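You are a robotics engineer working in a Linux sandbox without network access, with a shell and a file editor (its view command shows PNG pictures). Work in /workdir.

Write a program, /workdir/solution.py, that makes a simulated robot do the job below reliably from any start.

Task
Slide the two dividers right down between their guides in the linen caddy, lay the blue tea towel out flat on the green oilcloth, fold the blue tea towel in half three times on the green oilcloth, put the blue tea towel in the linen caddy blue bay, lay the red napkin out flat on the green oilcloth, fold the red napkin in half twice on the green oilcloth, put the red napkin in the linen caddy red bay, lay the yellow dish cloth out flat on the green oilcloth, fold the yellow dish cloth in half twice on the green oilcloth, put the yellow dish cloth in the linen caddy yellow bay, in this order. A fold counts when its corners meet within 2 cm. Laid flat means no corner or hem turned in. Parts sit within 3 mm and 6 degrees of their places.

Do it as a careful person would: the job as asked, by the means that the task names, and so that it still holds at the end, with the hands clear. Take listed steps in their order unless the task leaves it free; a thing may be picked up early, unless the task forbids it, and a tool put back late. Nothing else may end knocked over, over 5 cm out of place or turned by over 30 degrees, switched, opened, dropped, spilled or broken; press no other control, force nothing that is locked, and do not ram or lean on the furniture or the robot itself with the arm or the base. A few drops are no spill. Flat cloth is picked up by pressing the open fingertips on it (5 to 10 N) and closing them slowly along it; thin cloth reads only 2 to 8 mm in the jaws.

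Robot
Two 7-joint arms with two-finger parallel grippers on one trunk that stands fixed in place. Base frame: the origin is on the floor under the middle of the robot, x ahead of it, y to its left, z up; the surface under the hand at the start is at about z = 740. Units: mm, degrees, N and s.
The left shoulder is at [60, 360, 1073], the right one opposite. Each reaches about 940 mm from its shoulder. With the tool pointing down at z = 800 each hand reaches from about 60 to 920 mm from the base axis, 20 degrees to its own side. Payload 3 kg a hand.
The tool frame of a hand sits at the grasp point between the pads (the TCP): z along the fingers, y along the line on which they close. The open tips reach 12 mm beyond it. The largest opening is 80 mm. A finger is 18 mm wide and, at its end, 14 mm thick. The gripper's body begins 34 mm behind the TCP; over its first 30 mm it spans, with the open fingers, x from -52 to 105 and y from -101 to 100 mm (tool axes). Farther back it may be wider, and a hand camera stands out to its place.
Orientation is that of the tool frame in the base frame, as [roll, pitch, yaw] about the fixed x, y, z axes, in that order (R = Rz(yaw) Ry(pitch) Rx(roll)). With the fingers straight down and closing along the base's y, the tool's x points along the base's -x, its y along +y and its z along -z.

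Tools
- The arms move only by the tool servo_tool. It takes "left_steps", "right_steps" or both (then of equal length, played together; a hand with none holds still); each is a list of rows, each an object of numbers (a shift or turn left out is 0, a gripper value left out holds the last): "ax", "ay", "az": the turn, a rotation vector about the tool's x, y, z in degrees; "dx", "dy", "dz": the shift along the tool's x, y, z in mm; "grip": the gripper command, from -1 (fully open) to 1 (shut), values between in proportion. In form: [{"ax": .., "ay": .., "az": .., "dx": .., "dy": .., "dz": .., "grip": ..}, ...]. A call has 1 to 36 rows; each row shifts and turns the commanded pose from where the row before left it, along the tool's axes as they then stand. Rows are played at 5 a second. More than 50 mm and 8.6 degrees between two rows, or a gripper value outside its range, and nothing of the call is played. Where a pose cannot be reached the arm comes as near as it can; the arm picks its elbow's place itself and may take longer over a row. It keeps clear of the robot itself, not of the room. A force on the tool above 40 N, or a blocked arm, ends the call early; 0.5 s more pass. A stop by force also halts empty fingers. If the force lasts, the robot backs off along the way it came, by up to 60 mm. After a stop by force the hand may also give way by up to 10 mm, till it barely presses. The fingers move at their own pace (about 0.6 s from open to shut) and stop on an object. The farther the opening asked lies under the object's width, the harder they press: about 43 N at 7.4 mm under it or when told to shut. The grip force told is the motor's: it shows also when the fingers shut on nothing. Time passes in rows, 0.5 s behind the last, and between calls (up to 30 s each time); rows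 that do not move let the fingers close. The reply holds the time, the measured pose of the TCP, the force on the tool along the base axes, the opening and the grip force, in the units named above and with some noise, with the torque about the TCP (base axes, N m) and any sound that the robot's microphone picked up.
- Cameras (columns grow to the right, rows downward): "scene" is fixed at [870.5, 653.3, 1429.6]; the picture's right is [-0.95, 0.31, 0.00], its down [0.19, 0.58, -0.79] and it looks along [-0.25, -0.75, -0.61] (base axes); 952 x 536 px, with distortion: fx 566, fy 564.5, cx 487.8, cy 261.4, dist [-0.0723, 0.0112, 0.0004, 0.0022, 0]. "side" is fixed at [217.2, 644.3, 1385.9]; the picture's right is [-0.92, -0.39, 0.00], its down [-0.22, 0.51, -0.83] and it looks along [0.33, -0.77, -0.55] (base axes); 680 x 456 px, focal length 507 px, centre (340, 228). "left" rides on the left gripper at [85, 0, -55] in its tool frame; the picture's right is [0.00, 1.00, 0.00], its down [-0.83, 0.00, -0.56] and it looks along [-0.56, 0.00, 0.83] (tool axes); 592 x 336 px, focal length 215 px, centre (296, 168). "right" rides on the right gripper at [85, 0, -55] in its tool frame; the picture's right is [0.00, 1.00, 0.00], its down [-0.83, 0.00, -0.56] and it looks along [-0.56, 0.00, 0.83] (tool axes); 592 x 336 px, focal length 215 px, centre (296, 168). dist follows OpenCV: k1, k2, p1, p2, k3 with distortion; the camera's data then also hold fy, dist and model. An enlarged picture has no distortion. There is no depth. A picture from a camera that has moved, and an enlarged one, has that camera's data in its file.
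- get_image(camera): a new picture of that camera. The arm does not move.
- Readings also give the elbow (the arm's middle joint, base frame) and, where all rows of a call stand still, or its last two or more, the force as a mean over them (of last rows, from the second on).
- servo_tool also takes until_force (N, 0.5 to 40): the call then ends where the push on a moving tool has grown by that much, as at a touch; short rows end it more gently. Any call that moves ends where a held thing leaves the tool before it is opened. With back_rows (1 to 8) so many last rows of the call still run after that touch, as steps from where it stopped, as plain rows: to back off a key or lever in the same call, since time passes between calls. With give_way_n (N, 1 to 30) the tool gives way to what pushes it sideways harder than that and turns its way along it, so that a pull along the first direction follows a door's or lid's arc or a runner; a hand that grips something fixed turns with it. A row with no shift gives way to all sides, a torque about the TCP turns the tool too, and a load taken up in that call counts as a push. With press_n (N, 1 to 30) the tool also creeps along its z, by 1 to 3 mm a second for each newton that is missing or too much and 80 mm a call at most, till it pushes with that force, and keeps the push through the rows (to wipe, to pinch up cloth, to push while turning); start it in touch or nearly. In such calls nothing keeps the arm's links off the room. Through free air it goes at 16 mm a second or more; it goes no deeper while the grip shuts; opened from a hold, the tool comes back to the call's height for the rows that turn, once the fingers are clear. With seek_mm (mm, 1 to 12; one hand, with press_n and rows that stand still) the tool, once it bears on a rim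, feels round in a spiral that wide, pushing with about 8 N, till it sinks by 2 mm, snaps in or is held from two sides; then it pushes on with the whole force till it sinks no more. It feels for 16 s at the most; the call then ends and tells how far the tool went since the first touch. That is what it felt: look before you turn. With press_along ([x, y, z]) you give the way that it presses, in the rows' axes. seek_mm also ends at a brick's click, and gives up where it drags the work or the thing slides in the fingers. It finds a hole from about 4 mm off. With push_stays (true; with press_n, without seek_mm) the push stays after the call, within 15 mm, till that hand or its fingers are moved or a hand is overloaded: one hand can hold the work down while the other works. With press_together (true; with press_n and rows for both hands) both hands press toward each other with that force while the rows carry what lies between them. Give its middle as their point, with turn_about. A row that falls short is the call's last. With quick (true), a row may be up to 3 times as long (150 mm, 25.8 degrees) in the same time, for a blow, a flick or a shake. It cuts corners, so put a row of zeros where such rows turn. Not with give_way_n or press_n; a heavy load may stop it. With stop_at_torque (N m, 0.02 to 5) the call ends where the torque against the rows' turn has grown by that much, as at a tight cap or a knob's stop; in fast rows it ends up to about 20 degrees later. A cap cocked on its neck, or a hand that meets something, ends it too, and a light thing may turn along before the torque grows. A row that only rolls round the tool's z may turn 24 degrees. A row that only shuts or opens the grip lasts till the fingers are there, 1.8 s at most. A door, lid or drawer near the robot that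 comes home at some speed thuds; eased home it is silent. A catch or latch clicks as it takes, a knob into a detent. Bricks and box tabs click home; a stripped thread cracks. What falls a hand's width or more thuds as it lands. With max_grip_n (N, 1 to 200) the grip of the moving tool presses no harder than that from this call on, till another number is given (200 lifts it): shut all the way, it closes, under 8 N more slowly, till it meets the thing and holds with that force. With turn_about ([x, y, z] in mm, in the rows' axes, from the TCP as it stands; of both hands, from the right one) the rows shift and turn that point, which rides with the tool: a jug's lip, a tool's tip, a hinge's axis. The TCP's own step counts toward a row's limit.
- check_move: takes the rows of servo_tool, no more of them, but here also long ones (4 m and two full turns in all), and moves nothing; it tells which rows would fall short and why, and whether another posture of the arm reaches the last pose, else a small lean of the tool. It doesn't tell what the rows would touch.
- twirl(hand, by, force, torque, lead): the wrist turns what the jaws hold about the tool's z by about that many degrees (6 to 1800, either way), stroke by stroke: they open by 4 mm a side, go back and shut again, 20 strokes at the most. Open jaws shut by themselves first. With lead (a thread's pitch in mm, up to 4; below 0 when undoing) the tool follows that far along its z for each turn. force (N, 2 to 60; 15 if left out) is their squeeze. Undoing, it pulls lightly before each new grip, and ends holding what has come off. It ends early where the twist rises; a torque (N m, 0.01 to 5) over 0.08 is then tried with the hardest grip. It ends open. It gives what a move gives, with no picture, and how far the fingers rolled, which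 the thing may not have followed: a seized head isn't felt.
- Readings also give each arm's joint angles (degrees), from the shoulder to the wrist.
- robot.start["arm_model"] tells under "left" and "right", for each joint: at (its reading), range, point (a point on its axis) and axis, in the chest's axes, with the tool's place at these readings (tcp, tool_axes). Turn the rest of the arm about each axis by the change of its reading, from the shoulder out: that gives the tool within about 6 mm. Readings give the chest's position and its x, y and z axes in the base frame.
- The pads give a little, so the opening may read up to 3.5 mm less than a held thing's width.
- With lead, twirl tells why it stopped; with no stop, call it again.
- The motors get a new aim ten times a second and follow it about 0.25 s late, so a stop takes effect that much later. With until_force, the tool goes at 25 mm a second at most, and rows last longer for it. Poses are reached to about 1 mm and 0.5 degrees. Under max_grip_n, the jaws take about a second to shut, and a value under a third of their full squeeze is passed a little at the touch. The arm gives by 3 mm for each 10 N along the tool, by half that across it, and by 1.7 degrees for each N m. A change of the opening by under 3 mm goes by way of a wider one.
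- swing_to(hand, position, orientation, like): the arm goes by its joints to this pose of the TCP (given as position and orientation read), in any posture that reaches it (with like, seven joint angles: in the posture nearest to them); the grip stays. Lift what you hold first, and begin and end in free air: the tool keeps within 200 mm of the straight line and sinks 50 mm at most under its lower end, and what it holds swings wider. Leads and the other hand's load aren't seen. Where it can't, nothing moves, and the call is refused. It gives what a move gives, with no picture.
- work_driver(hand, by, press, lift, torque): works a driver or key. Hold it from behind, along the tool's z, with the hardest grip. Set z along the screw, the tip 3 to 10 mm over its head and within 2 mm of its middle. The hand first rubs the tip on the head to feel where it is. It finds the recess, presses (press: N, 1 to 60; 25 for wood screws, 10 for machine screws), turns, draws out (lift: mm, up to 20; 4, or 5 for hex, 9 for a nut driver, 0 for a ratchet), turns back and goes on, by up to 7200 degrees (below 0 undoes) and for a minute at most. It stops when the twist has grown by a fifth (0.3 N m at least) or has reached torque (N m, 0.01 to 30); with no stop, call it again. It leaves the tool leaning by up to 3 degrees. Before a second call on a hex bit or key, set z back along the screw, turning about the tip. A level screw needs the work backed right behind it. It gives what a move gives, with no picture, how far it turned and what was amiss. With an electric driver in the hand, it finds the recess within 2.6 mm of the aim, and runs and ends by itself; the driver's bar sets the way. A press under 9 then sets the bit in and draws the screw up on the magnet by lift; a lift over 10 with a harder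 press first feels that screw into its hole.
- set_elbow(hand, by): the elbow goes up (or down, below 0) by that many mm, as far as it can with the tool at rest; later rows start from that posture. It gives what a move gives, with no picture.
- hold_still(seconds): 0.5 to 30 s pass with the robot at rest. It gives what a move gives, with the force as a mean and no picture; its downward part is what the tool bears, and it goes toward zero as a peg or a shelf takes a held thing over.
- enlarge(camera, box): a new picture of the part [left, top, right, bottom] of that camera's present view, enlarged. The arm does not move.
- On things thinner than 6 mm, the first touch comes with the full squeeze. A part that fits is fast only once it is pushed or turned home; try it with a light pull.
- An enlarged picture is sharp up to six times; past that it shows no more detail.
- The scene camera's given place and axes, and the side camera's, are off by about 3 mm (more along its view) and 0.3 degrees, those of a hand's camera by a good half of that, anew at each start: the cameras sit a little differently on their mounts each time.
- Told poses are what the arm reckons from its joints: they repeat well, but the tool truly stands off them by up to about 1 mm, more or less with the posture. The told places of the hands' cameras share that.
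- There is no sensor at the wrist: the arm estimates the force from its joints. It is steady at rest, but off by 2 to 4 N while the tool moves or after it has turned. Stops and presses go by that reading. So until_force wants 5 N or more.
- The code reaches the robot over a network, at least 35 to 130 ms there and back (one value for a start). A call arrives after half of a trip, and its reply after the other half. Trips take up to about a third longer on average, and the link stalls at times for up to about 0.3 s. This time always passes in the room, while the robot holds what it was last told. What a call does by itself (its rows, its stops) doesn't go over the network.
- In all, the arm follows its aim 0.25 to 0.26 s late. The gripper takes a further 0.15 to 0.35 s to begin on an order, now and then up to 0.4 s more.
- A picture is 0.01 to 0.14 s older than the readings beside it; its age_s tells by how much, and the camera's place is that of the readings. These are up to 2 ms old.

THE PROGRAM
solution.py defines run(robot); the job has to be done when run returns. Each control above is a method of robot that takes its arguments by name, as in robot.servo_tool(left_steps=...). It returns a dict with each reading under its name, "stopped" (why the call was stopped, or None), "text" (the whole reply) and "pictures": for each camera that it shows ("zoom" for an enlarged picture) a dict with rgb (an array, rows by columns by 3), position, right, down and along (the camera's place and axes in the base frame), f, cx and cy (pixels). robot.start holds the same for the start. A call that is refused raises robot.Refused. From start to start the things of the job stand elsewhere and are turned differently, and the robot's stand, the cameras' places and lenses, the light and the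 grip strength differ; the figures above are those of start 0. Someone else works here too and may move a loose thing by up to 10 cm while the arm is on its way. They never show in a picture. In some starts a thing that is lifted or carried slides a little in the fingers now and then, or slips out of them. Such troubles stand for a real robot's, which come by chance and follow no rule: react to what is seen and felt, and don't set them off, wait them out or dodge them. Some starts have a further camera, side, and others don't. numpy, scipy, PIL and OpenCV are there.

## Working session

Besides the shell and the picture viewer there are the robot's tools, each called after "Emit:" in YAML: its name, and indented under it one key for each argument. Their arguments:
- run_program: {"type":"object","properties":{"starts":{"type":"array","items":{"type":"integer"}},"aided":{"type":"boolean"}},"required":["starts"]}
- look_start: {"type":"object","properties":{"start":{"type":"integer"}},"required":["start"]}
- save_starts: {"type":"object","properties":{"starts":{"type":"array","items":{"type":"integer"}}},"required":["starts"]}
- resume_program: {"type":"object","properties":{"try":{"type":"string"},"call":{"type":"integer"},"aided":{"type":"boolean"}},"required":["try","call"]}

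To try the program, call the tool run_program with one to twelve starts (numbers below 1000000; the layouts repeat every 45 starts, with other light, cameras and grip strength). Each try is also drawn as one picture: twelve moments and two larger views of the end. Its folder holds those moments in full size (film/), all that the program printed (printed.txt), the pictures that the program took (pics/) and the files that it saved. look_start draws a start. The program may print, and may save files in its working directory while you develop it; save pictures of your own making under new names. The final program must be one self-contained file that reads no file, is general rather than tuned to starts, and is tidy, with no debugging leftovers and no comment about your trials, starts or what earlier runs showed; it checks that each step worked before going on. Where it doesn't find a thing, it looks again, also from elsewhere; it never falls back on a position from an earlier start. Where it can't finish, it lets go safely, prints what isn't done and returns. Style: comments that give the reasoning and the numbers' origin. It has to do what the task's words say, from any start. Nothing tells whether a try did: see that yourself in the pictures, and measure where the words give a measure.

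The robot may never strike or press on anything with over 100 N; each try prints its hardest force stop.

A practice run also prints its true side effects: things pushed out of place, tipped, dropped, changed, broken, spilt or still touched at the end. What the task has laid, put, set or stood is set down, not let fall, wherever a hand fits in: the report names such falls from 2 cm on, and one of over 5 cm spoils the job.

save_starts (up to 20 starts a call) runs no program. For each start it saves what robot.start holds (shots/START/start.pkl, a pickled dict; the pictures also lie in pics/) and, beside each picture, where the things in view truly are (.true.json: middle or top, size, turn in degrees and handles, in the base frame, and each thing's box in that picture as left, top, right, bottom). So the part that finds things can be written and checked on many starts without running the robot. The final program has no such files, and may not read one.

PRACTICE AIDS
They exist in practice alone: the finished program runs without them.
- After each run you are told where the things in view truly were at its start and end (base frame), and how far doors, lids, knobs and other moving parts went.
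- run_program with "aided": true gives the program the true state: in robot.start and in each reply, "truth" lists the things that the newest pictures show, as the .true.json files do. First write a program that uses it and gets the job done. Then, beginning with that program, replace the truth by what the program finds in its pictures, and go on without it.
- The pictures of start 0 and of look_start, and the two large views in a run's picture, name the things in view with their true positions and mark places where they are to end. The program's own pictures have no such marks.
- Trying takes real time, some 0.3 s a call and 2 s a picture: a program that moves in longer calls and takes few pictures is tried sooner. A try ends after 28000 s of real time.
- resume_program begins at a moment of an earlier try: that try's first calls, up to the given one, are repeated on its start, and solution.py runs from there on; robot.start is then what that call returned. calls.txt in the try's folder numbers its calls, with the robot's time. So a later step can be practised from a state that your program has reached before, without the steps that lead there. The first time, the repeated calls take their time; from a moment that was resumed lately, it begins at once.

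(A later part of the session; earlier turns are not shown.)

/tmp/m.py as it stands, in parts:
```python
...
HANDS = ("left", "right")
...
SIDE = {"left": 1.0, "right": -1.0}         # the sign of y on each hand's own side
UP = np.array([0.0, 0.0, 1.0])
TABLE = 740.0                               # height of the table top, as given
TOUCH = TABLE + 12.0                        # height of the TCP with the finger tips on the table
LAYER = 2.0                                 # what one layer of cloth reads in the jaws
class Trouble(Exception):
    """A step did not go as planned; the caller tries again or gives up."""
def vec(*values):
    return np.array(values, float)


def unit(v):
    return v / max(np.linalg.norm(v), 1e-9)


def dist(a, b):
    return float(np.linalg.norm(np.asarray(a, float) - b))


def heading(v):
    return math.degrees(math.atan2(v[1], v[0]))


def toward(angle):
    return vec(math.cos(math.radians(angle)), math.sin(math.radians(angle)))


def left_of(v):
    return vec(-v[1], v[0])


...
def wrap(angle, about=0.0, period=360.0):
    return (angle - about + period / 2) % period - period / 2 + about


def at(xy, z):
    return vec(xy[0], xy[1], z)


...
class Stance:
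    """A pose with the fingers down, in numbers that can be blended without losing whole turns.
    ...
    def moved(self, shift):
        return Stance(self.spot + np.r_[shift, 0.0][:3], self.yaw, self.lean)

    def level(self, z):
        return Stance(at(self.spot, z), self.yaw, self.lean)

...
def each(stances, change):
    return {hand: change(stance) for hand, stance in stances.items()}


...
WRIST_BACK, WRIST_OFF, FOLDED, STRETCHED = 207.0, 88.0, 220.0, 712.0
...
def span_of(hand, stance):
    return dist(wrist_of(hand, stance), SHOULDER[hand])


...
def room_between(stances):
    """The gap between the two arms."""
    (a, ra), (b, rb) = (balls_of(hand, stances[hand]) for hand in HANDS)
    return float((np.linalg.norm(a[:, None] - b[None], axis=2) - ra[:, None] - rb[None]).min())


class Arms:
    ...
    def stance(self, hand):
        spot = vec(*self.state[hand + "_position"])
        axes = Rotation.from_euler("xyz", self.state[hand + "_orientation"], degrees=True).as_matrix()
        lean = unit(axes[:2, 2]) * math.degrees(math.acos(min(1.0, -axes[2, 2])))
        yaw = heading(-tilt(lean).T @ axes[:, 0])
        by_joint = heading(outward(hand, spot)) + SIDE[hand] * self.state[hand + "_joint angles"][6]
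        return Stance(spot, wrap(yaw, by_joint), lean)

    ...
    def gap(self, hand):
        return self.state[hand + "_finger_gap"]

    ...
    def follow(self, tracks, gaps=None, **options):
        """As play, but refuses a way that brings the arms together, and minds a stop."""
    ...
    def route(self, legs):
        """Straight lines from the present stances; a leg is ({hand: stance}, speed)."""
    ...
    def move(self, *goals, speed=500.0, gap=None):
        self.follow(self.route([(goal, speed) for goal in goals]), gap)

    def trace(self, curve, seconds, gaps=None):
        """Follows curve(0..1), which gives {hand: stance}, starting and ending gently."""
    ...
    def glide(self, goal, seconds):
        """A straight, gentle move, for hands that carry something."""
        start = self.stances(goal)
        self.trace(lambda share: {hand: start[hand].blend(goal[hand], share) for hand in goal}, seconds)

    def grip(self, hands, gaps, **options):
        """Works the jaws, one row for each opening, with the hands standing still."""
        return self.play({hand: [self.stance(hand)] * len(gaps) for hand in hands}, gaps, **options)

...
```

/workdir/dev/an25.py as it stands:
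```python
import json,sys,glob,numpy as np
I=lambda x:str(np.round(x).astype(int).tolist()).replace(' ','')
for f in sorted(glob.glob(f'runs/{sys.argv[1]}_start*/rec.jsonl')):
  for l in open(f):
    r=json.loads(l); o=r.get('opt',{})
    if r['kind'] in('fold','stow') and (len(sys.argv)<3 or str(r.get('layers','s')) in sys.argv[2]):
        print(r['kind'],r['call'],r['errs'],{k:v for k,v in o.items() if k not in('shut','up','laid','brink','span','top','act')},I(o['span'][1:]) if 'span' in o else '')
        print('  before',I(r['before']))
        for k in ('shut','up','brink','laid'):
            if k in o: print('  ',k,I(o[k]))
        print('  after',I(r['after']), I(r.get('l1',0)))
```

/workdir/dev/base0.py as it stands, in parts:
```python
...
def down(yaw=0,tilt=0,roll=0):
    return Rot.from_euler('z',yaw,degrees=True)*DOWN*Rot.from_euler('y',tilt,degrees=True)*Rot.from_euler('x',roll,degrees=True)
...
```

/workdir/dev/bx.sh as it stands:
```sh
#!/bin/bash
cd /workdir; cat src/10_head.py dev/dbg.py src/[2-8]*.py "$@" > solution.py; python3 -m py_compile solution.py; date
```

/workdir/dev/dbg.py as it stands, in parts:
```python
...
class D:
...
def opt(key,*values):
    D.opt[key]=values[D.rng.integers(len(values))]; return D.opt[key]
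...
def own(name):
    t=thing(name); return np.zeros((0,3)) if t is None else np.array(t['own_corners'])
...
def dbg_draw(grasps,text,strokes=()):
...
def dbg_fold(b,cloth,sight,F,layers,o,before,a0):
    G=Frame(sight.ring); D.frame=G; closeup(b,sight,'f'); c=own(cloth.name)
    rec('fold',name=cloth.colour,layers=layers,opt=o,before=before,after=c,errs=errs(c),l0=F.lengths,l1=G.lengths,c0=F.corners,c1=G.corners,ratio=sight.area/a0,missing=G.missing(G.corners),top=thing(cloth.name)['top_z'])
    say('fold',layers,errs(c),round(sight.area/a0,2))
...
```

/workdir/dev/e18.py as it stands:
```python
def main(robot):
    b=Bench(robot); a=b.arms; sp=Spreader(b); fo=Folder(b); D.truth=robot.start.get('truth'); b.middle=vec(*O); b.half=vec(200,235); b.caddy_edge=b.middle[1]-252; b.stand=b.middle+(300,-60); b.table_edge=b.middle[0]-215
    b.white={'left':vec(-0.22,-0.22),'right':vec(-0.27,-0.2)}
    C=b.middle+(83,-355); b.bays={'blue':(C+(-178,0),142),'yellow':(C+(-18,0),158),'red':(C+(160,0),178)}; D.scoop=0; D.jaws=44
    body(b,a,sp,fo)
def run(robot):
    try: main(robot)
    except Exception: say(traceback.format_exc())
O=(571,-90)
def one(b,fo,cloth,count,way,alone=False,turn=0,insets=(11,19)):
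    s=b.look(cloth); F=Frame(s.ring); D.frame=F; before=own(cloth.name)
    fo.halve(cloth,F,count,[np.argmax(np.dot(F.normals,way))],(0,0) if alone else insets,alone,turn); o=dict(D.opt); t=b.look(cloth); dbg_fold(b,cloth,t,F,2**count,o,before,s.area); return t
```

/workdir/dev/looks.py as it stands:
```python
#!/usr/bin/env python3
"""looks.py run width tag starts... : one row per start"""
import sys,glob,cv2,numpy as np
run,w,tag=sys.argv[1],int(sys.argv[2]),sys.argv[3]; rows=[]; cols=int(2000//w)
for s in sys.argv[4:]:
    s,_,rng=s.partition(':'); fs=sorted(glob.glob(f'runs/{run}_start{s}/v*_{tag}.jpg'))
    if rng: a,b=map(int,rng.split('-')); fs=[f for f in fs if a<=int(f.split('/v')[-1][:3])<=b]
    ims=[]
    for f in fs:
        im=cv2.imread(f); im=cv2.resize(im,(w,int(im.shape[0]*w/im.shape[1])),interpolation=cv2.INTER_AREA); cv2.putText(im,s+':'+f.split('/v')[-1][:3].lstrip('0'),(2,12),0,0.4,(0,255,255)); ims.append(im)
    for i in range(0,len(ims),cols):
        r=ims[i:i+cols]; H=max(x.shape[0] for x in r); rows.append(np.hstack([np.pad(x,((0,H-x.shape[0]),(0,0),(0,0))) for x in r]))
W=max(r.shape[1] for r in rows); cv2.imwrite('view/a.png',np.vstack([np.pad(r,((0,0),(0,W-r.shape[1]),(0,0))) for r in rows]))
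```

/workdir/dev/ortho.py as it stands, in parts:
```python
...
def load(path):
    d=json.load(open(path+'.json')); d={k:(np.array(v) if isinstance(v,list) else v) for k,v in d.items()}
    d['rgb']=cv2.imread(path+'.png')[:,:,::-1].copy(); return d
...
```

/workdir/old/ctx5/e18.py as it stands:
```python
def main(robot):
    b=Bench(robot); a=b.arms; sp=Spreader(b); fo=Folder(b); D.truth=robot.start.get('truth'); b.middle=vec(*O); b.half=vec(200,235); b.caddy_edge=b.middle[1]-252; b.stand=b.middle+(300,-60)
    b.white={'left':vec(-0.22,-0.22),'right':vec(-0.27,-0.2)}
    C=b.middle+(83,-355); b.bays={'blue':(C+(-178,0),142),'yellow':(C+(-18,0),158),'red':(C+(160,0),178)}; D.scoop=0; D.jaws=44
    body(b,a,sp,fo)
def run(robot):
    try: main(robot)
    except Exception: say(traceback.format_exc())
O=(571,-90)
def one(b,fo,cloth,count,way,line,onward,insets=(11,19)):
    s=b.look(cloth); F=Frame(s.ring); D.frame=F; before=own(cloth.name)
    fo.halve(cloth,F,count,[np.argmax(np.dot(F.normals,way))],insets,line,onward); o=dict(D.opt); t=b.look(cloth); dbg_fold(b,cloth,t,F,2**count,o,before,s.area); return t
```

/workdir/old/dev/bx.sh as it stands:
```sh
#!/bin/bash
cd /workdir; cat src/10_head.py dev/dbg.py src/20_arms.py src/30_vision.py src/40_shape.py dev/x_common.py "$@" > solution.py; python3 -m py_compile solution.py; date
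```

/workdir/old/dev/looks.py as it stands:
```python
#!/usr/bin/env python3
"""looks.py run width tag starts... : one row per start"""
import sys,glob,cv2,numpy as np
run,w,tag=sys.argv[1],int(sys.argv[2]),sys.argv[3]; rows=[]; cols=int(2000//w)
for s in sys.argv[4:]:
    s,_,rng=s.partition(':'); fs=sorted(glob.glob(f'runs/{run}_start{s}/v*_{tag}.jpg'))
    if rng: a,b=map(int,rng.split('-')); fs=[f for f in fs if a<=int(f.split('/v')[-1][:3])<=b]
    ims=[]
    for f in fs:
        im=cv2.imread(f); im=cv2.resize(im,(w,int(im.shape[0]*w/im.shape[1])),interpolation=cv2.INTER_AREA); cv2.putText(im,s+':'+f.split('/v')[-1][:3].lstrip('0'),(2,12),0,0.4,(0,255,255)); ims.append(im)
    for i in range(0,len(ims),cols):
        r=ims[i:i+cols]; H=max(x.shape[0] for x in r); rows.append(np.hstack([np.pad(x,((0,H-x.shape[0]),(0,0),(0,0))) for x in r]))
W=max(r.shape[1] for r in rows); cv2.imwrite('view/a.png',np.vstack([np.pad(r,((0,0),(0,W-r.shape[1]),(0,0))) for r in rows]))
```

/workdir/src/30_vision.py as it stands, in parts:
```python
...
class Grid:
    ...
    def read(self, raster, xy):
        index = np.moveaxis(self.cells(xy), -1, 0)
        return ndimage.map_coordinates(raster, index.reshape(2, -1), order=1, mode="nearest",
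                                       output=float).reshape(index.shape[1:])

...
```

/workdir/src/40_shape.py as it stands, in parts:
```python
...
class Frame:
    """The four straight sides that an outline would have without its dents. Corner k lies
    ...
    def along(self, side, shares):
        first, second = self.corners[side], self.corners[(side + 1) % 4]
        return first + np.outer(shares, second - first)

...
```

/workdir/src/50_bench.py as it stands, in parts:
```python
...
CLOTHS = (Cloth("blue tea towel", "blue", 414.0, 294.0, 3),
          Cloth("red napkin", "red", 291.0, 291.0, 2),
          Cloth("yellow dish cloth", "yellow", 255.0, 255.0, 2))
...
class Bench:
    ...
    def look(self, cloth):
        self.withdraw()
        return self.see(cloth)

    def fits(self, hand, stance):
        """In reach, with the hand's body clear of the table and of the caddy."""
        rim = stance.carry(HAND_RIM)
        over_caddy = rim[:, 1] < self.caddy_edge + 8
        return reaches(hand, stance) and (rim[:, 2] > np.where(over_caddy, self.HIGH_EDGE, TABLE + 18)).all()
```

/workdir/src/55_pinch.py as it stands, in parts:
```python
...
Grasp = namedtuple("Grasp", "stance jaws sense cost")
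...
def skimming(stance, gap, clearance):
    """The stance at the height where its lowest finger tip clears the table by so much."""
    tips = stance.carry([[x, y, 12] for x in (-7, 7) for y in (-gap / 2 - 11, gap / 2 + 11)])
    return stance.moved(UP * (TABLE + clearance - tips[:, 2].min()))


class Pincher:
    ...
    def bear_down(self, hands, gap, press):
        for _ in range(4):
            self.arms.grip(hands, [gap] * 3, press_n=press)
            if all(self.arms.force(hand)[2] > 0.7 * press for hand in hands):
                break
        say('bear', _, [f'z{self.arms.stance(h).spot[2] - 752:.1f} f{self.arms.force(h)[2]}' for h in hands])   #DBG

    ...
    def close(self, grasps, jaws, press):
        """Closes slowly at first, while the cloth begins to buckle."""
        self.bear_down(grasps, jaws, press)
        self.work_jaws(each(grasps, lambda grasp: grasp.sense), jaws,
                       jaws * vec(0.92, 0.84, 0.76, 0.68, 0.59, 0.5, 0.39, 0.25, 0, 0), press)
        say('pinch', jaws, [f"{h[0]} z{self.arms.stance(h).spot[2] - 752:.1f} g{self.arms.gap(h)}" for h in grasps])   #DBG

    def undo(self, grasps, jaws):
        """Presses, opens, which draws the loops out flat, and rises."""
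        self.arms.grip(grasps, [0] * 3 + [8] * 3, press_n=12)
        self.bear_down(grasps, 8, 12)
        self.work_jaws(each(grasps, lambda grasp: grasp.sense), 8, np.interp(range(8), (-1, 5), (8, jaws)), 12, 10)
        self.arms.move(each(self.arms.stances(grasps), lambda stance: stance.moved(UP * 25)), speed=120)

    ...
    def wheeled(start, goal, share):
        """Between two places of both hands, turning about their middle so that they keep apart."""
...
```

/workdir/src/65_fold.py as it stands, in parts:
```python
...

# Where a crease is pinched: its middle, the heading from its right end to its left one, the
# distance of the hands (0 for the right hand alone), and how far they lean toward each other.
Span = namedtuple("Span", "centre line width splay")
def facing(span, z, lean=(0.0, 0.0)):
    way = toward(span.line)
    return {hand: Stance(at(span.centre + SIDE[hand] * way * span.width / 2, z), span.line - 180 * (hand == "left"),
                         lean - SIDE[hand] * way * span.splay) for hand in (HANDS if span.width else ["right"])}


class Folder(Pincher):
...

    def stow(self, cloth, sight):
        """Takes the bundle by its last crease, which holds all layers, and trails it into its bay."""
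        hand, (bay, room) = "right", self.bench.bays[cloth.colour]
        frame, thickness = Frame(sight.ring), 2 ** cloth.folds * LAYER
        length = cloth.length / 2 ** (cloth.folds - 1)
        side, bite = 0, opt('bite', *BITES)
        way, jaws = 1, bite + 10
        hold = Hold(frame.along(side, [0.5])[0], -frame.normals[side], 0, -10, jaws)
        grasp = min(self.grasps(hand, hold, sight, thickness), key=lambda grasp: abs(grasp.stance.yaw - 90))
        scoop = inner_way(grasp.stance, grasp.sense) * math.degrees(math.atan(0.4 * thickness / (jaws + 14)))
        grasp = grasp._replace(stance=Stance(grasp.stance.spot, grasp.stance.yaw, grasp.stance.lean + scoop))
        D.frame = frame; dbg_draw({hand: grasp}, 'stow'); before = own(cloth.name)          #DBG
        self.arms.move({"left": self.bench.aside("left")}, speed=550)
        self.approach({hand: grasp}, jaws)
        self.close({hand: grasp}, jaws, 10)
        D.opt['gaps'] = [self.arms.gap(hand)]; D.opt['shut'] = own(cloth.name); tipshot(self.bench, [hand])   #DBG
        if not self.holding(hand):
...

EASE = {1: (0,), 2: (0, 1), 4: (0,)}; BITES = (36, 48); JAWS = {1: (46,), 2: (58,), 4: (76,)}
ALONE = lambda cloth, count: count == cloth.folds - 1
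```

```bash
cd /workdir; cat src/10_head.py src/20_arms.py src/65_fold.py | sed '/^class Folder/,$d' > /tmp/m.py; cat >> /tmp/m.py <<'E'
for O in [(521,-140),(571,-40)]:
    for w in (108,128,180):
        for s in (0,4,7,10,14):
            print(O,'w',w,'s',s,' '.join(f"{l}:{room_between(facing(Span(vec(*O)+(-30,0),l,w,s),TOUCH)):.0f}" for l in (0,15,30,45,60,75,90)))
E
python3 /tmp/m.py; grep -l "keeps clear\|robot itself" runs/*/log.txt 2>/dev/null | head -3; python3 - <<'E'
import pickle
s=pickle.load(open('/workdir/shots/0/start.pkl','rb')); print([k for k in s]); m=s['arm_model']['right']; print(m)
E
```

```text
(521, -140) w 108 s 0 0:-63 15:-40 30:-23 45:-23 60:-23 75:-23 90:-23
(521, -140) w 108 s 4 0:-45 15:-24 30:-12 45:-7 60:-7 75:-7 90:-7
(521, -140) w 108 s 7 0:-28 15:-16 30:-5 45:6 60:6 75:6 90:6
(521, -140) w 108 s 10 0:-13 15:-8 30:3 45:19 60:19 75:19 90:19
(521, -140) w 108 s 14 0:1 15:7 30:18 45:29 60:29 75:29 90:29
(521, -140) w 128 s 0 0:-52 15:-29 30:-11 45:-6 60:-6 75:-6 90:-6
(521, -140) w 128 s 4 0:-30 15:-15 30:-3 45:11 60:11 75:11 90:11
(521, -140) w 128 s 7 0:-13 15:-7 30:6 45:23 60:23 75:23 90:23
(521, -140) w 128 s 10 0:-2 15:4 30:17 45:34 60:34 75:34 90:34
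(521, -140) w 128 s 14 0:15 15:21 30:33 45:49 60:49 75:49 90:49
(521, -140) w 180 s 0 0:-9 15:0 30:15 45:34 60:36 75:36 90:36
(521, -140) w 180 s 4 0:7 15:16 30:30 45:49 60:51 75:51 90:51
(521, -140) w 180 s 7 0:21 15:29 30:43 45:62 60:63 75:63 90:63
(521, -140) w 180 s 10 0:36 15:44 30:57 45:75 60:76 75:76 90:76
(521, -140) w 180 s 14 0:57 15:64 30:76 45:93 60:93 75:93 90:93
(571, -40) w 108 s 0 0:-78 15:-55 30:-32 45:-23 60:-23 75:-23 90:-23
(571, -40) w 108 s 4 0:-57 15:-38 30:-18 45:-7 60:-7 75:-7 90:-7
(571, -40) w 108 s 7 0:-38 15:-22 30:-13 45:-1 60:6 75:6 90:6
(571, -40) w 108 s 10 0:-18 15:-12 30:-5 45:8 60:19 75:19 90:19
(571, -40) w 108 s 14 0:1 15:2 30:10 45:23 60:29 75:29 90:29
(571, -40) w 128 s 0 0:-64 15:-44 30:-21 45:-7 60:-6 75:-6 90:-6
(571, -40) w 128 s 4 0:-40 15:-23 30:-11 45:2 60:11 75:11 90:11
(571, -40) w 128 s 7 0:-20 15:-11 30:-3 45:11 60:23 75:23 90:23
(571, -40) w 128 s 10 0:-3 15:-1 30:8 45:22 60:34 75:34 90:34
(571, -40) w 128 s 14 0:14 15:16 30:25 45:38 60:49 75:49 90:49
(571, -40) w 180 s 0 0:-18 15:-7 30:5 45:21 60:36 75:36 90:36
(571, -40) w 180 s 4 0:5 15:9 30:20 45:36 60:51 75:51 90:51
(571, -40) w 180 s 7 0:19 15:23 30:33 45:49 60:63 75:63 90:63
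(571, -40) w 180 s 10 0:34 15:38 30:47 45:62 60:76 75:76 90:76
(571, -40) w 180 s 14 0:56 15:59 30:67 45:81 60:93 75:93 90:93
['stopped', 'text', 'time_s', 'left_position', 'left_orientation', 'left_ft_force', 'left_moment', 'left_finger_gap', 'left_grasp_force', 'left_joint angles', 'left_elbow', 'right_position', 'right_orientation', 'right_ft_force', 'right_moment', 'right_finger_gap', 'right_grasp_force', 'right_joint angles', 'right_elbow', 'chest position', 'chest axes', 'pictures', 'arm_model']
{'at': [0.25, -14.18, 4.75, 146.62, 1.51, 47.58, 3.74], 'range': [[-164.0, 164.0], [-99.0, 99.0], [-164.0, 164.0], [6.0, 174.0], [-164.0, 164.0], [-33.0, 179.0], [-209.0, 119.0]], 'point': [[60.0, -360.0, 0.0], [60.0, -360.0, 0.0], [-17.4, -360.3, 306.4], [62.2, -353.2, 326.5], [400.3, -328.5, 128.1], [400.3, -328.5, 128.1], [488.0, -322.7, 21.0]], 'axis': [[0.0, 0.0, 1.0], [-0.0043, 1.0, 0.0], [-0.245, -0.0011, 0.9695], [-0.0845, 0.9962, -0.0203], [0.736, 0.0487, -0.6752], [-0.0668, 0.9978, -0.0008], [-0.0008, -0.0009, -1.0]], 'slides': [False, False, False, False, False, False, False], 'tcp': [487.9, -322.8, -79.0], 'tool_axes': [[-1.0, -0.0016, 0.0008], [-0.0016, 1.0, -0.0009], [-0.0008, -0.0009, -1.0]]}
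```

View /workdir/runs/028_start3/film.png

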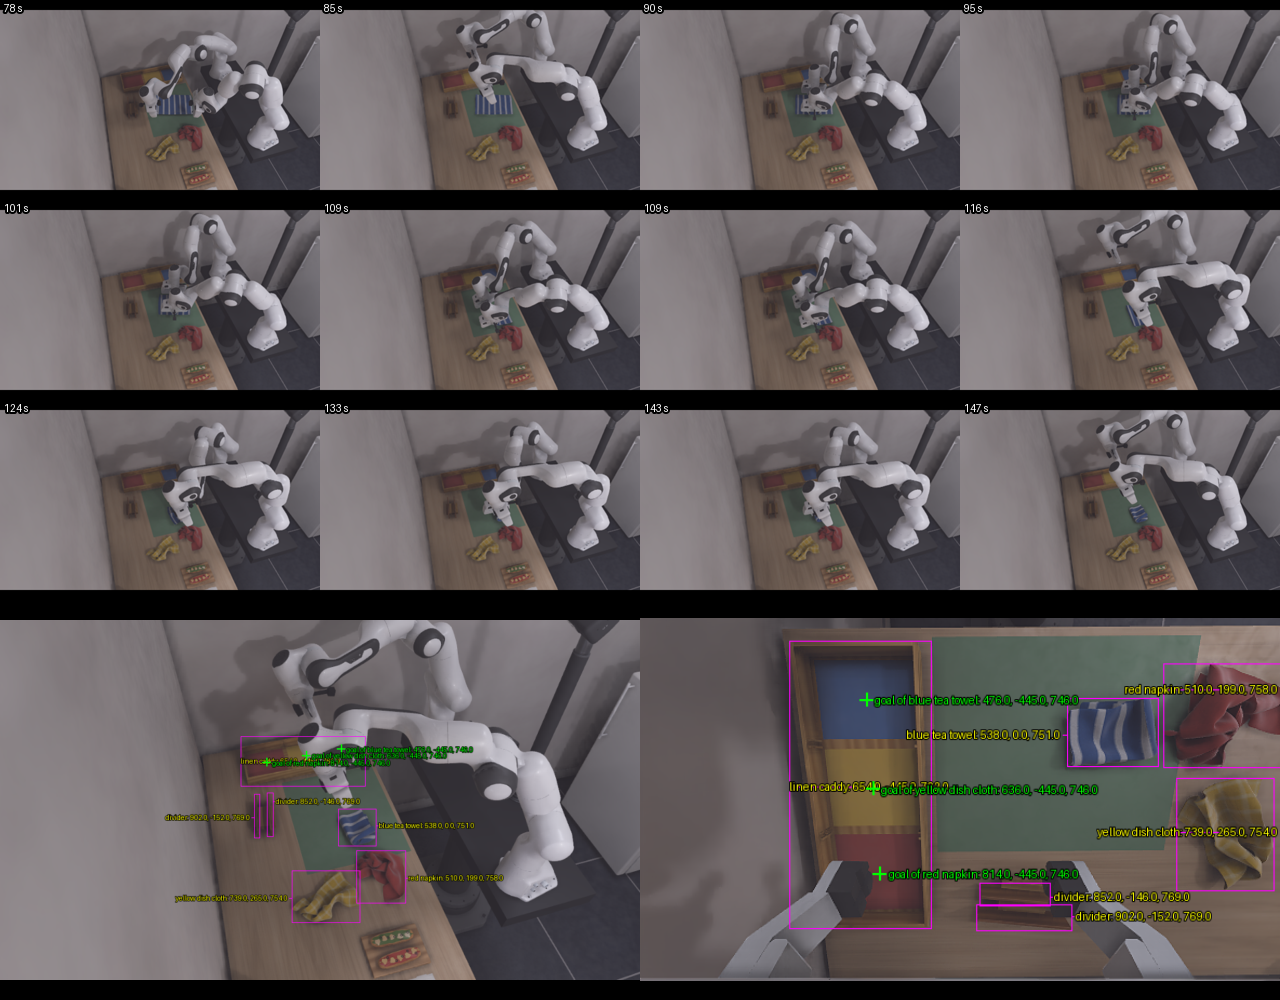

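```bash
cd /workdir; python3 - <<'E'
p='/workdir/src/65_fold.py'; s=open(p).read()
a=s.index('# Where a crease is pinched'); b=s.index('    def stow(')
s=s[:a]+'''# Where a crease is pinched: the middle between the hands, the heading from the right hand to the
# left one, their distance, and how far their fingers lean toward each other.
Span = namedtuple("Span", "centre line width splay")


def facing(span, z, back=0.0):
    """Both hands on a crease, their cameras outward; the fingers lean `back` across it."""
    way = toward(span.line)
    return {hand: Stance(at(span.centre + SIDE[hand] * way * span.width / 2, z), span.line - 180 * (hand == "left"),
                         back * left_of(way) - SIDE[hand] * way * span.splay) for hand in HANDS}


class Folder(Pincher):
    """A fold is made by pinching its crease and lifting till the halves hang side by side: so
    they come out even by themselves. Set down from above, a curled corner of the lower half would
    be tucked under; drawn over the table's edge, it arrives level and is stroked open."""

    def crease(self, frame, sides, insets, jaws, layers):
        """The best way to pinch the line from the middle of one of these sides to the opposite one.
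        Upright fingers slip least, so they lean only as far as the wrists need room."""
        found = []
        for side, splay in itertools.product(sides, SPLAYS[layers]):
            ends = [frame.along(k, [0.5])[0] - frame.normals[k] * inset for k, inset in zip((side, (side + 2) % 4), insets)]
            for left, right in (ends, ends[::-1]):
                span = Span((left + right) / 2, wrap(heading(left - right), 90), dist(left, right), splay)
                stances = each(facing(span, TOUCH), lambda stance: skimming(stance, jaws, layers * LAYER))
                room = room_between(stances)
                if room > 5 and all(self.bench.fits(hand, stance) for hand, stance in stances.items()):
                    found.append((min(room, 12) - 0.7 * splay - 0.05 * abs(span.line - 90), span, stances))
        if not found:
            raise Trouble("the crease is out of reach")
        return max(found, key=lambda way: way[0])[1:]

    def take_up(self, stances, jaws, layers):
        grasps = each(stances, lambda stance: Grasp(stance, jaws, 0, 0))
        dbg_draw(grasps, 'M')                                                               #DBG
        middle = (stances["left"].xy + stances["right"].xy) / 2
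        wide = each(stances, lambda stance: stance.moved(unit(stance.xy - middle) * 40).level(self.bench.CRUISE + 40))
        start = self.arms.stances()
        self.arms.trace(lambda share: self.wheeled(start, wide, share), 1.6, jaws)
        self.arms.follow(self.arms.route([(each(stances, lambda stance: stance.moved(UP * rise)), speed)
                                          for rise, speed in ((26, 300), (4, 80))]), jaws)
        if opt('ease', *EASE[layers]):
            self.bear_down(grasps, jaws, 10)
            self.arms.grip(grasps, np.linspace(jaws, 12 + 4 * layers, 8)[1:], press_n=10)
            self.arms.move(each(self.arms.stances(grasps), lambda stance: stance.moved(UP * 5)), speed=30)
            self.arms.grip(grasps, [0, 0])
        else:
            self.close(grasps, jaws, 10)
        D.opt['gaps'] = [self.arms.gap(h) for h in stances]; D.opt['shut'] = own(D.last[1].name)   #DBG
        if not all(map(self.holding, stances)):
            self.undo(grasps, jaws)
            return False
        return True

    def leaning_back(self, span, z):
        """Near the robot the fingers have to lean back, and then the hands' bodies hang lower."""
        back = next((back for back in range(18, 46, 3)
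                     if span_of("right", facing(span, z, back)["right"]) > FOLDED + 22), 46)
        dip = 101 * math.sin(math.radians(back)) - 34 * math.cos(math.radians(back))
        return facing(span, max(z, TABLE + 28 + dip + 1.8 * span.splay), back)

    def draw_on(self, span, hanging, low, end, turn):
        """Lifts what the hands hold, lowers its hem behind the table's edge and trails it on till
        its middle lies at `end`, turned to the left by `turn`. Returns where the hands are then."""
        top = TOUCH + hanging + 22
        self.arms.glide(facing(span, top), 0.8 + hanging / 200)
        D.opt.update(up=own(D.last[1].name), upgap=[self.arms.gap(h) for h in HANDS], top=top, span=span)   #DBG
        brink = span._replace(centre=vec(self.bench.table_edge - 28, end[1]), line=90.0)
        back = -self.leaning_back(brink, top)["right"].lean[0]
        self.arms.trace(lambda share: facing(span._replace(centre=span.centre + (brink.centre - span.centre) * share,
                                                           line=span.line + (90 - span.line) * share), top, back * share),
                        1.5 + abs(90 - span.line) / 60)
        D.opt['brink'] = own(D.last[1].name)                                                #DBG
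        skim = max(low + 14, TOUCH + 34)
        legs = [(self.leaning_back(brink._replace(centre=brink.centre + (gone, 0)), z), 190)
                for gone, z in ((0, top - 55), (45, max(skim + 10, top - 120)), (100, skim), (hanging + 45, skim))]
        start = brink.centre + (hanging / 2 + 45, 0)
        for share in np.linspace(0, 1, 7)[1:]:
            laid = span._replace(centre=start + (end - start) * share + toward(turn * share) * hanging / 2, line=90 + turn * share)
            legs.append((facing(laid, skim + (low - skim) * share, 18), 130))
        self.arms.follow(self.arms.route(legs))
        D.opt['laid'] = own(D.last[1].name)                                                 #DBG
        if not all(map(self.holding, HANDS)):
            raise Trouble("the cloth slipped out")
        return laid

    def turn_over(self, span, length, taken, low):
        """Carries the held crease of a packet of that length over to its hem. The bend takes up
        about 8 mm, and the way is flatter than a circle so that the lower half stays down."""
        radius = length / 2 - taken - TURN

        def held(share):
            angle = math.pi * share
            return facing(span._replace(centre=span.centre - (radius + 4) * (1 - math.cos(angle)) * vec(1, 0)),
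                          low + 8 * share + 0.75 * radius * math.sin(angle), 18 * math.cos(angle))

        self.arms.trace(held, 3.0)
        D.opt['turned'] = own(D.last[1].name)                                               #DBG

    def halve(self, cloth, frame, count):
        """The first fold halves the cloth's width, and the second the strip that this leaves. The
        strip is laid askew, since hands that are close together can't stand one behind the other."""
        layers, middle = 2 ** count, self.bench.middle
        jaws, half = opt('jaws', *JAWS[layers]), (cloth.width, cloth.length)[count] / 2
        sides = [0] if count else [k for k in range(2) if frame.lengths[k] < 1.15 * cloth.width]
        span, stances = self.crease(frame, sides, (7, 12) if count else (20, 20), jaws, layers)
        if not self.take_up(stances, jaws, layers):
            return False
        taken, low = jaws / 2 - 5, TOUCH + 2 * layers * LAYER + 14
        turn = 0 if count else 30 if cloth.length > cloth.width else opt('turn', *TURNS)
        laid = self.draw_on(span, half - taken, low, middle + (-20, -15 if count == 0 else 20), turn)
        if count and cloth.folds == 3:
            self.turn_over(laid, half, taken, low)
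        self.arms.grip(HANDS, [60])
        self.arms.move(each(self.arms.stances(), lambda stance: stance.moved(UP * 60)), speed=150)
        return True

    def fold(self, cloth, sight, first=0):
        """Makes all folds, and returns the sight of the bundle."""
        for count in range(first, 2):
            area = sight.area / (2 if count and cloth.folds == 3 else 1)
            for _ in range(3):
                frame = Frame(sight.ring)
                D.frame = frame; before = own(cloth.name)                                   #DBG
                done = self.halve(cloth, frame, count)
                o = dict(D.opt)                                                             #DBG
                sight = self.bench.look(cloth)
                if sight is None:
                    raise Trouble(f"the {cloth.name} was lost from sight")
                dbg_fold(self.bench, cloth, sight, frame, 2 ** count, o, before, area)      #DBG
                if done:
                    break
            if not 0.4 < sight.area / area < 0.64:
                dbg_draw({}, 'bad')                                                         #DBG
                raise Trouble(f"a fold of the {cloth.name} came out uneven")
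        return sight

'''+s[b:s.index('EASE = {')]+'''EASE = {1: (0,), 2: (0, 1)}; BITES = (36, 48); JAWS = {1: (46,), 2: (58,)}; TURN = 6; TURNS = (30, 45)
SPLAYS = {1: (0, 4, 7, 10, 14), 2: (0, 4, 7, 10, 14)}
'''
s=s.replace('''        way, jaws = 1, bite + 10
''','''        way, jaws = np.sign(bay[0] - self.bench.middle[0]), bite + 10
''').replace("key=lambda grasp: abs(grasp.stance.yaw - 90))","key=lambda grasp: abs(grasp.stance.yaw - 90))").replace("way, jaws = np.sign(bay[0] - self.bench.middle[0]), bite + 10","way, jaws = 1, bite + 10")
open(p,'w').write(s)
p='/workdir/dev/an25.py'; s=open(p).read().replace("'brink','span'","'brink','turned','span'").replace("'brink','laid'):","'brink','laid','turned'):"); open(p,'w').write(s)
E
grep -o "green oilcloth[^;]*" runs/009_start2/*.txt | head -1; cat > /tmp/x.py <<'E'
def body(b,a,sp,fo):
    c=CLOTHS[2]; s=fo.fold(c,b.look(c)); fo.stow(c,s)
E
dev/bx.sh dev/e18.py /tmp/x.py
```

```text
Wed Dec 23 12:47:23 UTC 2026
```

Emit:
resume_program:
  try: "009_start2"
  call: 65
  aided: true

```text
start 2: the program ran to its end; ended at 195 s after 48 calls; force stops 0; side effects: none; picture: runs/030_start2/film.png
truly, at the start (base frame, mm): divider middle [811.0, -151.0, 769.0], turned 84.0 degrees; divider middle [861.0, -156.0, 769.0], turned 84.0 degrees; blue tea towel middle [615.0, -114.0, 760.0], its own corners [[560.0, -213.0, 744.0], [562.0, -102.0, 741.0], [629.0, -16.0, 744.0], [755.0, -165.0, 744.0]], 24% lying open; green oilcloth top [571.0, -90.0, 740.0], turned 90.0 degrees; linen caddy blue bay top [476.0, -445.0, 746.0], turned 90.0 degrees; red napkin middle [495.0, 218.0, 762.0], its own corners [[505.0, 165.0, 741.0], [589.0, 242.0, 764.0], [503.0, 341.0, 741.0], [396.0, 175.0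, 741.0]], 30% lying open; linen caddy red bay top [814.0, -445.0, 746.0], turned 90.0 degrees; yellow dish cloth middle [748.0, 254.0, 756.0], its own corners [[835.0, 309.0, 748.0], [780.0, 308.0, 742.0], [731.0, 193.0, 744.0], [767.0, 137.0, 750.0]], 29% lying open; linen caddy yellow bay top [636.0, -445.0, 746.0], turned 90.0 degrees; linen caddy middle [654.0, -445.0, 762.0], turned -90.0 degrees; green baguette pizza middle [566.0, 461.0, 761.0], turned 88.0 degrees; serving board middle [566.0, 495.0, 746.0], turned 90.0 degrees; red baguette pizza middle [566.0, 529.0, 761.0], turned 93.0 degrees; divider stand middle [836.0, -154.0, 750.0], turned 84.0 degrees
truly, at the end (base frame, mm): divider middle [811.0, -151.0, 769.0], turned 84.0 degrees; divider middle [861.0, -156.0, 769.0], turned 84.0 degrees; blue tea towel middle [717.0, -431.0, 763.0], its own corners [[698.0, -518.0, 747.0], [638.0, -416.0, 747.0], [724.0, -435.0, 747.0], [795.0, -507.0, 747.0]], 21% lying open; green oilcloth top [571.0, -90.0, 740.0], turned 90.0 degrees; linen caddy blue bay top [476.0, -445.0, 746.0], turned 90.0 degrees; red napkin middle [495.0, 218.0, 762.0], its own corners [[505.0, 165.0, 741.0], [589.0, 242.0, 764.0], [503.0, 341.0, 741.0], [396.0, 175.0, 741.0]], 30% lying open; linen caddy red bay top [814.0, -445.0, 746.0], turned 90.0 degrees; yellow dish cloth middle [626.0, -451.0, 760.0], its own corners [[577.0, -515.0, 747.0], [568.0, -506.0, 747.0], [562.0, -507.0, 748.0], [568.0, -507.0, 756.0]], 24% lying open; linen caddy yellow bay top [636.0, -445.0, 746.0], turned 90.0 degrees; linen caddy middle [654.0, -445.0, 762.0], turned -90.0 degrees; divider stand middle [836.0, -154.0, 750.0], turned 84.0 degrees; green baguette pizza middle [566.0, 461.0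, 761.0], turned 88.0 degrees; serving board middle [566.0, 495.0, 746.0], turned 90.0 degrees; red baguette pizza middle [566.0, 529.0, 761.0], turned 93.0 degrees
```

```bash
cd /workdir; grep -v "bear\|elbow" runs/030_start2/log.txt | cut -c1-220; python3 dev/an25.py 030; python3 dev/looks.py 030 500 '[ftsb]' 2
```

```text
[2 t=0 r=198] look 1 0.98 own [[456,-213,743],[696,-216,756],[696,35,758],[458,33,748]] open 0.95 top 758.0
[6 t=126 r=222] pinch 46 ['l z2.6 g2.9', 'r z2.0 g2.9']
[14 t=142 r=254] look 2 0.51 own [[565,-242,746],[567,-243,741],[437,-21,741],[441,-29,747]] open 0.53 top 753.0
[16 t=142 r=255] fold 1 [2, 9, 246, 248, 255, 257] 0.52
[31 t=171 r=313] look 5 0.27 own [[512,-151,741],[494,-132,741],[492,-135,742],[500,-136,753]] open 0.27 top 763.0
[33 t=171 r=314] fold 2 [4, 7, 8, 19, 26, 26] 0.52
[38 t=181 r=328] pinch 46 ['r z5.7 g8.7']
[48 t=195 r=363] stow [4, 7, 8, 19, 26, 26] [1, 6, 6, 12, 13, 17]
fold 16 [2, 9, 246, 248, 255, 257] {'jaws': 46, 'ease': 0, 'gaps': [2.9, 2.9], 'turn': 30, 'upgap': [2.9, 2.9]} [89,214,0]
  before [[456,-213,743],[696,-216,756],[696,35,758],[458,33,748]]
   shut [[478,-216,743],[678,-217,756],[678,39,758],[479,34,748]]
   up [[570,-216,755],[595,-215,763],[602,38,763],[574,32,754]]
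   brink [[300,-234,764],[335,-233,768],[336,21,766],[307,14,760]]
   laid [[565,-242,746],[567,-243,741],[437,-21,741],[441,-29,747]]
  after [[565,-242,746],[567,-243,741],[437,-21,741],[441,-29,747]] [256,127,257,129]
fold 33 [4, 7, 8, 19, 26, 26] {'jaws': 58, 'ease': 1, 'gaps': [2.9, 4.3], 'upgap': [2.9, 4.1]} [30,109,14]
  before [[565,-242,746],[567,-243,741],[437,-21,741],[441,-29,747]]
   shut [[534,-219,745],[552,-226,741],[447,-38,741],[451,-44,748]]
   up [[496,-156,776],[509,-133,750],[508,-132,748],[499,-124,762]]
   brink [[337,-150,773],[323,-128,750],[323,-127,749],[312,-132,762]]
   laid [[512,-151,741],[494,-132,741],[492,-135,742],[501,-136,753]]
  after [[512,-151,741],[494,-132,741],[492,-135,742],[500,-136,753]] [131,132,136,129]
stow 48 [1, 6, 6, 12, 13, 17] {'bite': 36, 'gaps': [8.7], 'upgap': 5.2, 'hand': [586.7, -73.4, 916.0]} 
  before [[512,-151,741],[494,-132,741],[492,-135,742],[500,-136,753]]
   shut [[495,-141,741],[479,-120,741],[475,-122,742],[482,-124,751]]
   up [[604,-140,792],[582,-126,786],[581,-128,785],[568,-128,800]]
   laid [[580,-509,747],[572,-498,747],[567,-497,748],[573,-497,760]]
  after [[577,-515,747],[568,-506,747],[562,-507,748],[568,-507,756]] 0
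```

View /workdir/view/a.png

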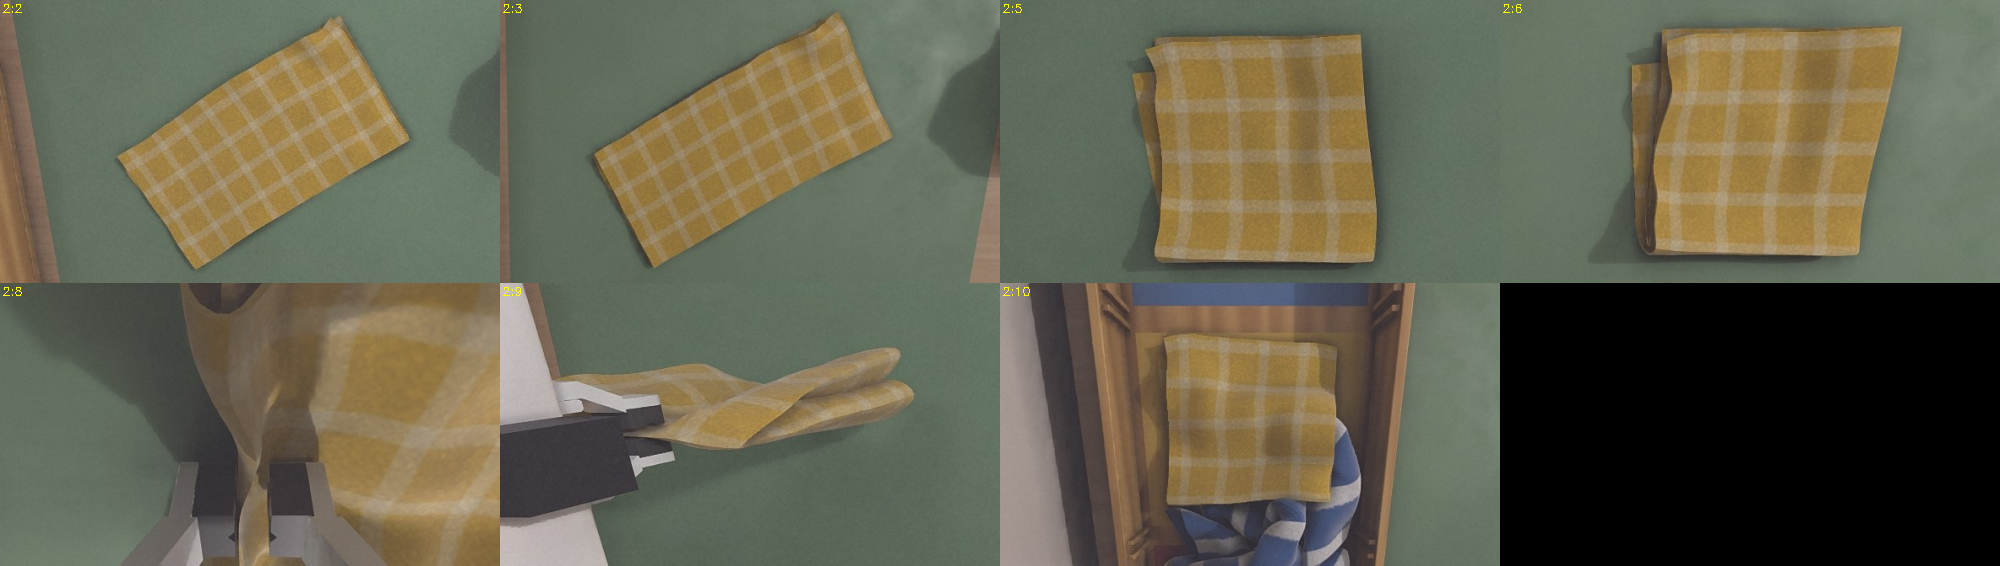

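```bash
cd /workdir; cat > /tmp/x.py <<'E'
EASE[2]=(0,); BITES=(40,)
def body(b,a,sp,fo):
    c=CLOTHS[0]; s=fo.fold(c,b.look(c)); fo.stow(c,s)
E
dev/bx.sh dev/e18.py /tmp/x.py
```

```text
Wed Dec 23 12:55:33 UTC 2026
```

Emit:
resume_program:
  try: "009_start3"
  call: 32
  aided: true

```text
start 3: the program ran to its end; ended at 49 s after 2 calls; force stops 0; side effects: none; picture: runs/031_start3/film.png
truly, at the start (base frame, mm): divider middle [853.0, -146.0, 769.0], turned 83.0 degrees; divider middle [902.0, -152.0, 769.0], turned 83.0 degrees; blue tea towel middle [644.0, -101.0, 758.0], its own corners [[604.0, -214.0, 742.0], [602.0, -99.0, 741.0], [692.0, -20.0, 741.0], [787.0, -167.0, 742.0]], 27% lying open; green oilcloth top [571.0, -90.0, 740.0], turned 90.0 degrees; linen caddy blue bay top [476.0, -445.0, 746.0], turned 90.0 degrees; red napkin middle [509.0, 199.0, 759.0], its own corners [[517.0, 115.0, 741.0], [598.0, 196.0, 768.0], [541.0, 328.0, 752.0], [432.0, 155.0, 741.0]], 28% lying open; linen caddy red bay top [814.0, -445.0, 746.0], turned 90.0 degrees; yellow dish cloth middle [739.0, 265.0, 754.0], its own corners [[854.0, 272.0, 753.0], [804.0, 287.0, 741.0], [624.0, 312.0, 741.0], [703.0, 159.0, 742.0]], 37% lying open; linen caddy yellow bay top [636.0, -445.0, 746.0], turned 90.0 degrees; linen caddy middle [654.0, -445.0, 762.0], turned -90.0 degrees; green baguette pizza middle [566.0, 461.0, 761.0], turned 88.0 degrees; serving board middle [566.0, 495.0, 746.0], turned 90.0 degrees; red baguette pizza middle [566.0, 529.0, 761.0], turned 93.0 degrees; divider stand middle [877.0, -149.0, 750.0], turned 83.0 degrees
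truly, at the end (base frame, mm): divider middle [852.0, -146.0, 769.0], turned 83.0 degrees; divider middle [902.0, -152.0, 769.0], turned 83.0 degrees; blue tea towel middle [581.0, -92.0, 742.0], its own corners [[718.0, -295.0, 756.0], [727.0, 113.0, 743.0], [436.0, 101.0, 741.0], [441.0, -302.0, 744.0]], 96% lying open; green oilcloth top [571.0, -90.0, 740.0], turned 90.0 degrees; linen caddy blue bay top [476.0, -445.0, 746.0], turned 90.0 degrees; red napkin middle [510.0, 199.0, 758.0], its own corners [[534.0, 105.0, 741.0], [598.0, 196.0, 768.0], [541.0, 328.0, 753.0], [432.0, 155.0, 741.0]], 28% lying open; linen caddy red bay top [814.0, -445.0, 746.0], turned 90.0 degrees; yellow dish cloth middle [739.0, 265.0, 754.0], its own corners [[854.0, 272.0, 753.0], [804.0, 287.0, 741.0], [624.0, 312.0, 741.0], [703.0, 159.0, 742.0]], 37% lying open; linen caddy yellow bay top [636.0, -445.0, 746.0], turned 90.0 degrees; linen caddy middle [654.0, -445.0, 762.0], turned -90.0 degrees
```

```bash
cd /workdir; grep -v "bear\|elbow" runs/031_start3/log.txt | cut -c1-220; python3 dev/an25.py 031; python3 dev/looks.py 031 500 '[ftsb]' 3
```

```text
[2 t=0 r=1] look 1 0.96 own [[718,-295,756],[727,113,743],[436,101,741],[441,-302,744]] open 0.96 top 756.0
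[2 t=0 r=1] Traceback (most recent call last):
  File "solution.py", line 1424, in run
    try: main(robot)
         ~~~~^^^^^^^
  File "solution.py", line 1422, in main
    body(b,a,sp,fo)
    ~~~~^^^^^^^^^^^
  File "solution.py", line 1432, in body
    c=CLOTHS[0]; s=fo.fold(c,b.look(c)); fo.stow(c,s)
                   ~~~~~~~^^^^^^^^^^^^^
  File "solution.py", line 1366, in fold
    done = self.halve(cloth, frame, count)
  File "solution.py", line 1347, in halve
    span, stances = self.crease(frame, sides, (7, 12) if count else (20, 20), jaws, layers)
                    ~~~~~~~~~~~^^^^^^^^^^^^^^^^^^^^^^^^^^^^^^^^^^^^^^^^^^^^^^^^^^^^^^^^^^^^
  File "solution.py", line 1271, in crease
    raise Trouble("the crease is out of reach")
<run_path>.Trouble: the crease is out of reach
Traceback (most recent call last):
  File "/workdir/dev/looks.py", line 13, in <module>
    W=max(r.shape[1] for r in rows); cv2.imwrite('view/a.png',np.vstack([np.pad(r,((0,0),(0,W-r.shape[1]),(0,0))) for r in rows]))
ValueError: max() iterable argument is empty
```

View /workdir/view/a.png

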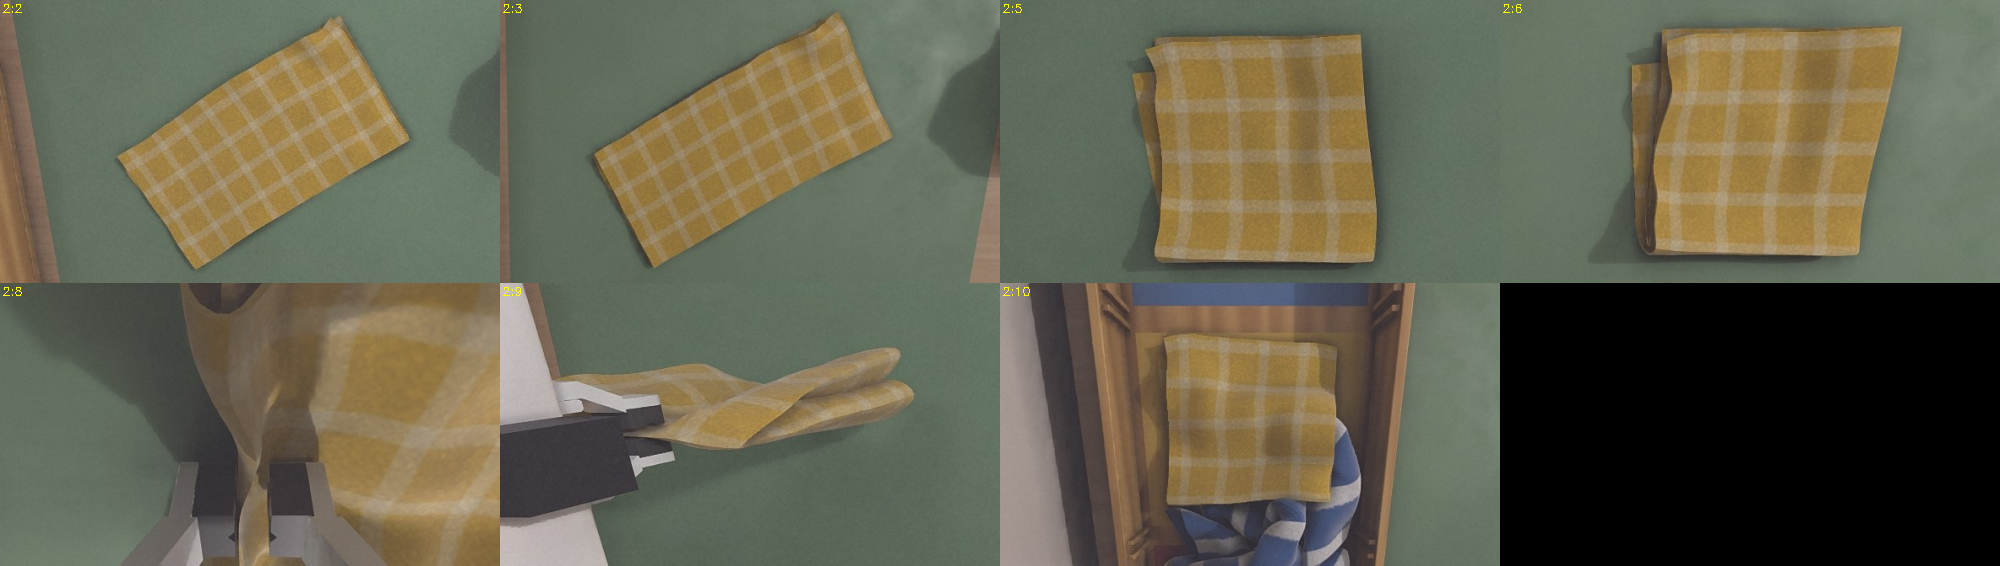

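```bash
cd /workdir; python3 - <<'E'
p='/workdir/src/65_fold.py'; s=open(p).read()
s=s.replace("0.7 * splay - 0.05","0.7 * abs(splay) - 0.05").replace("1.8 * span.splay","1.8 * max(span.splay, 0)").replace("SPLAYS = {1: (0, 4, 7, 10, 14)","SPLAYS = {1: (-12, -7, 0, 4, 7, 10, 14)")
open(p,'w').write(s)
E
dev/bx.sh dev/e18.py /tmp/x.py
```

```text
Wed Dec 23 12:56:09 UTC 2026
```

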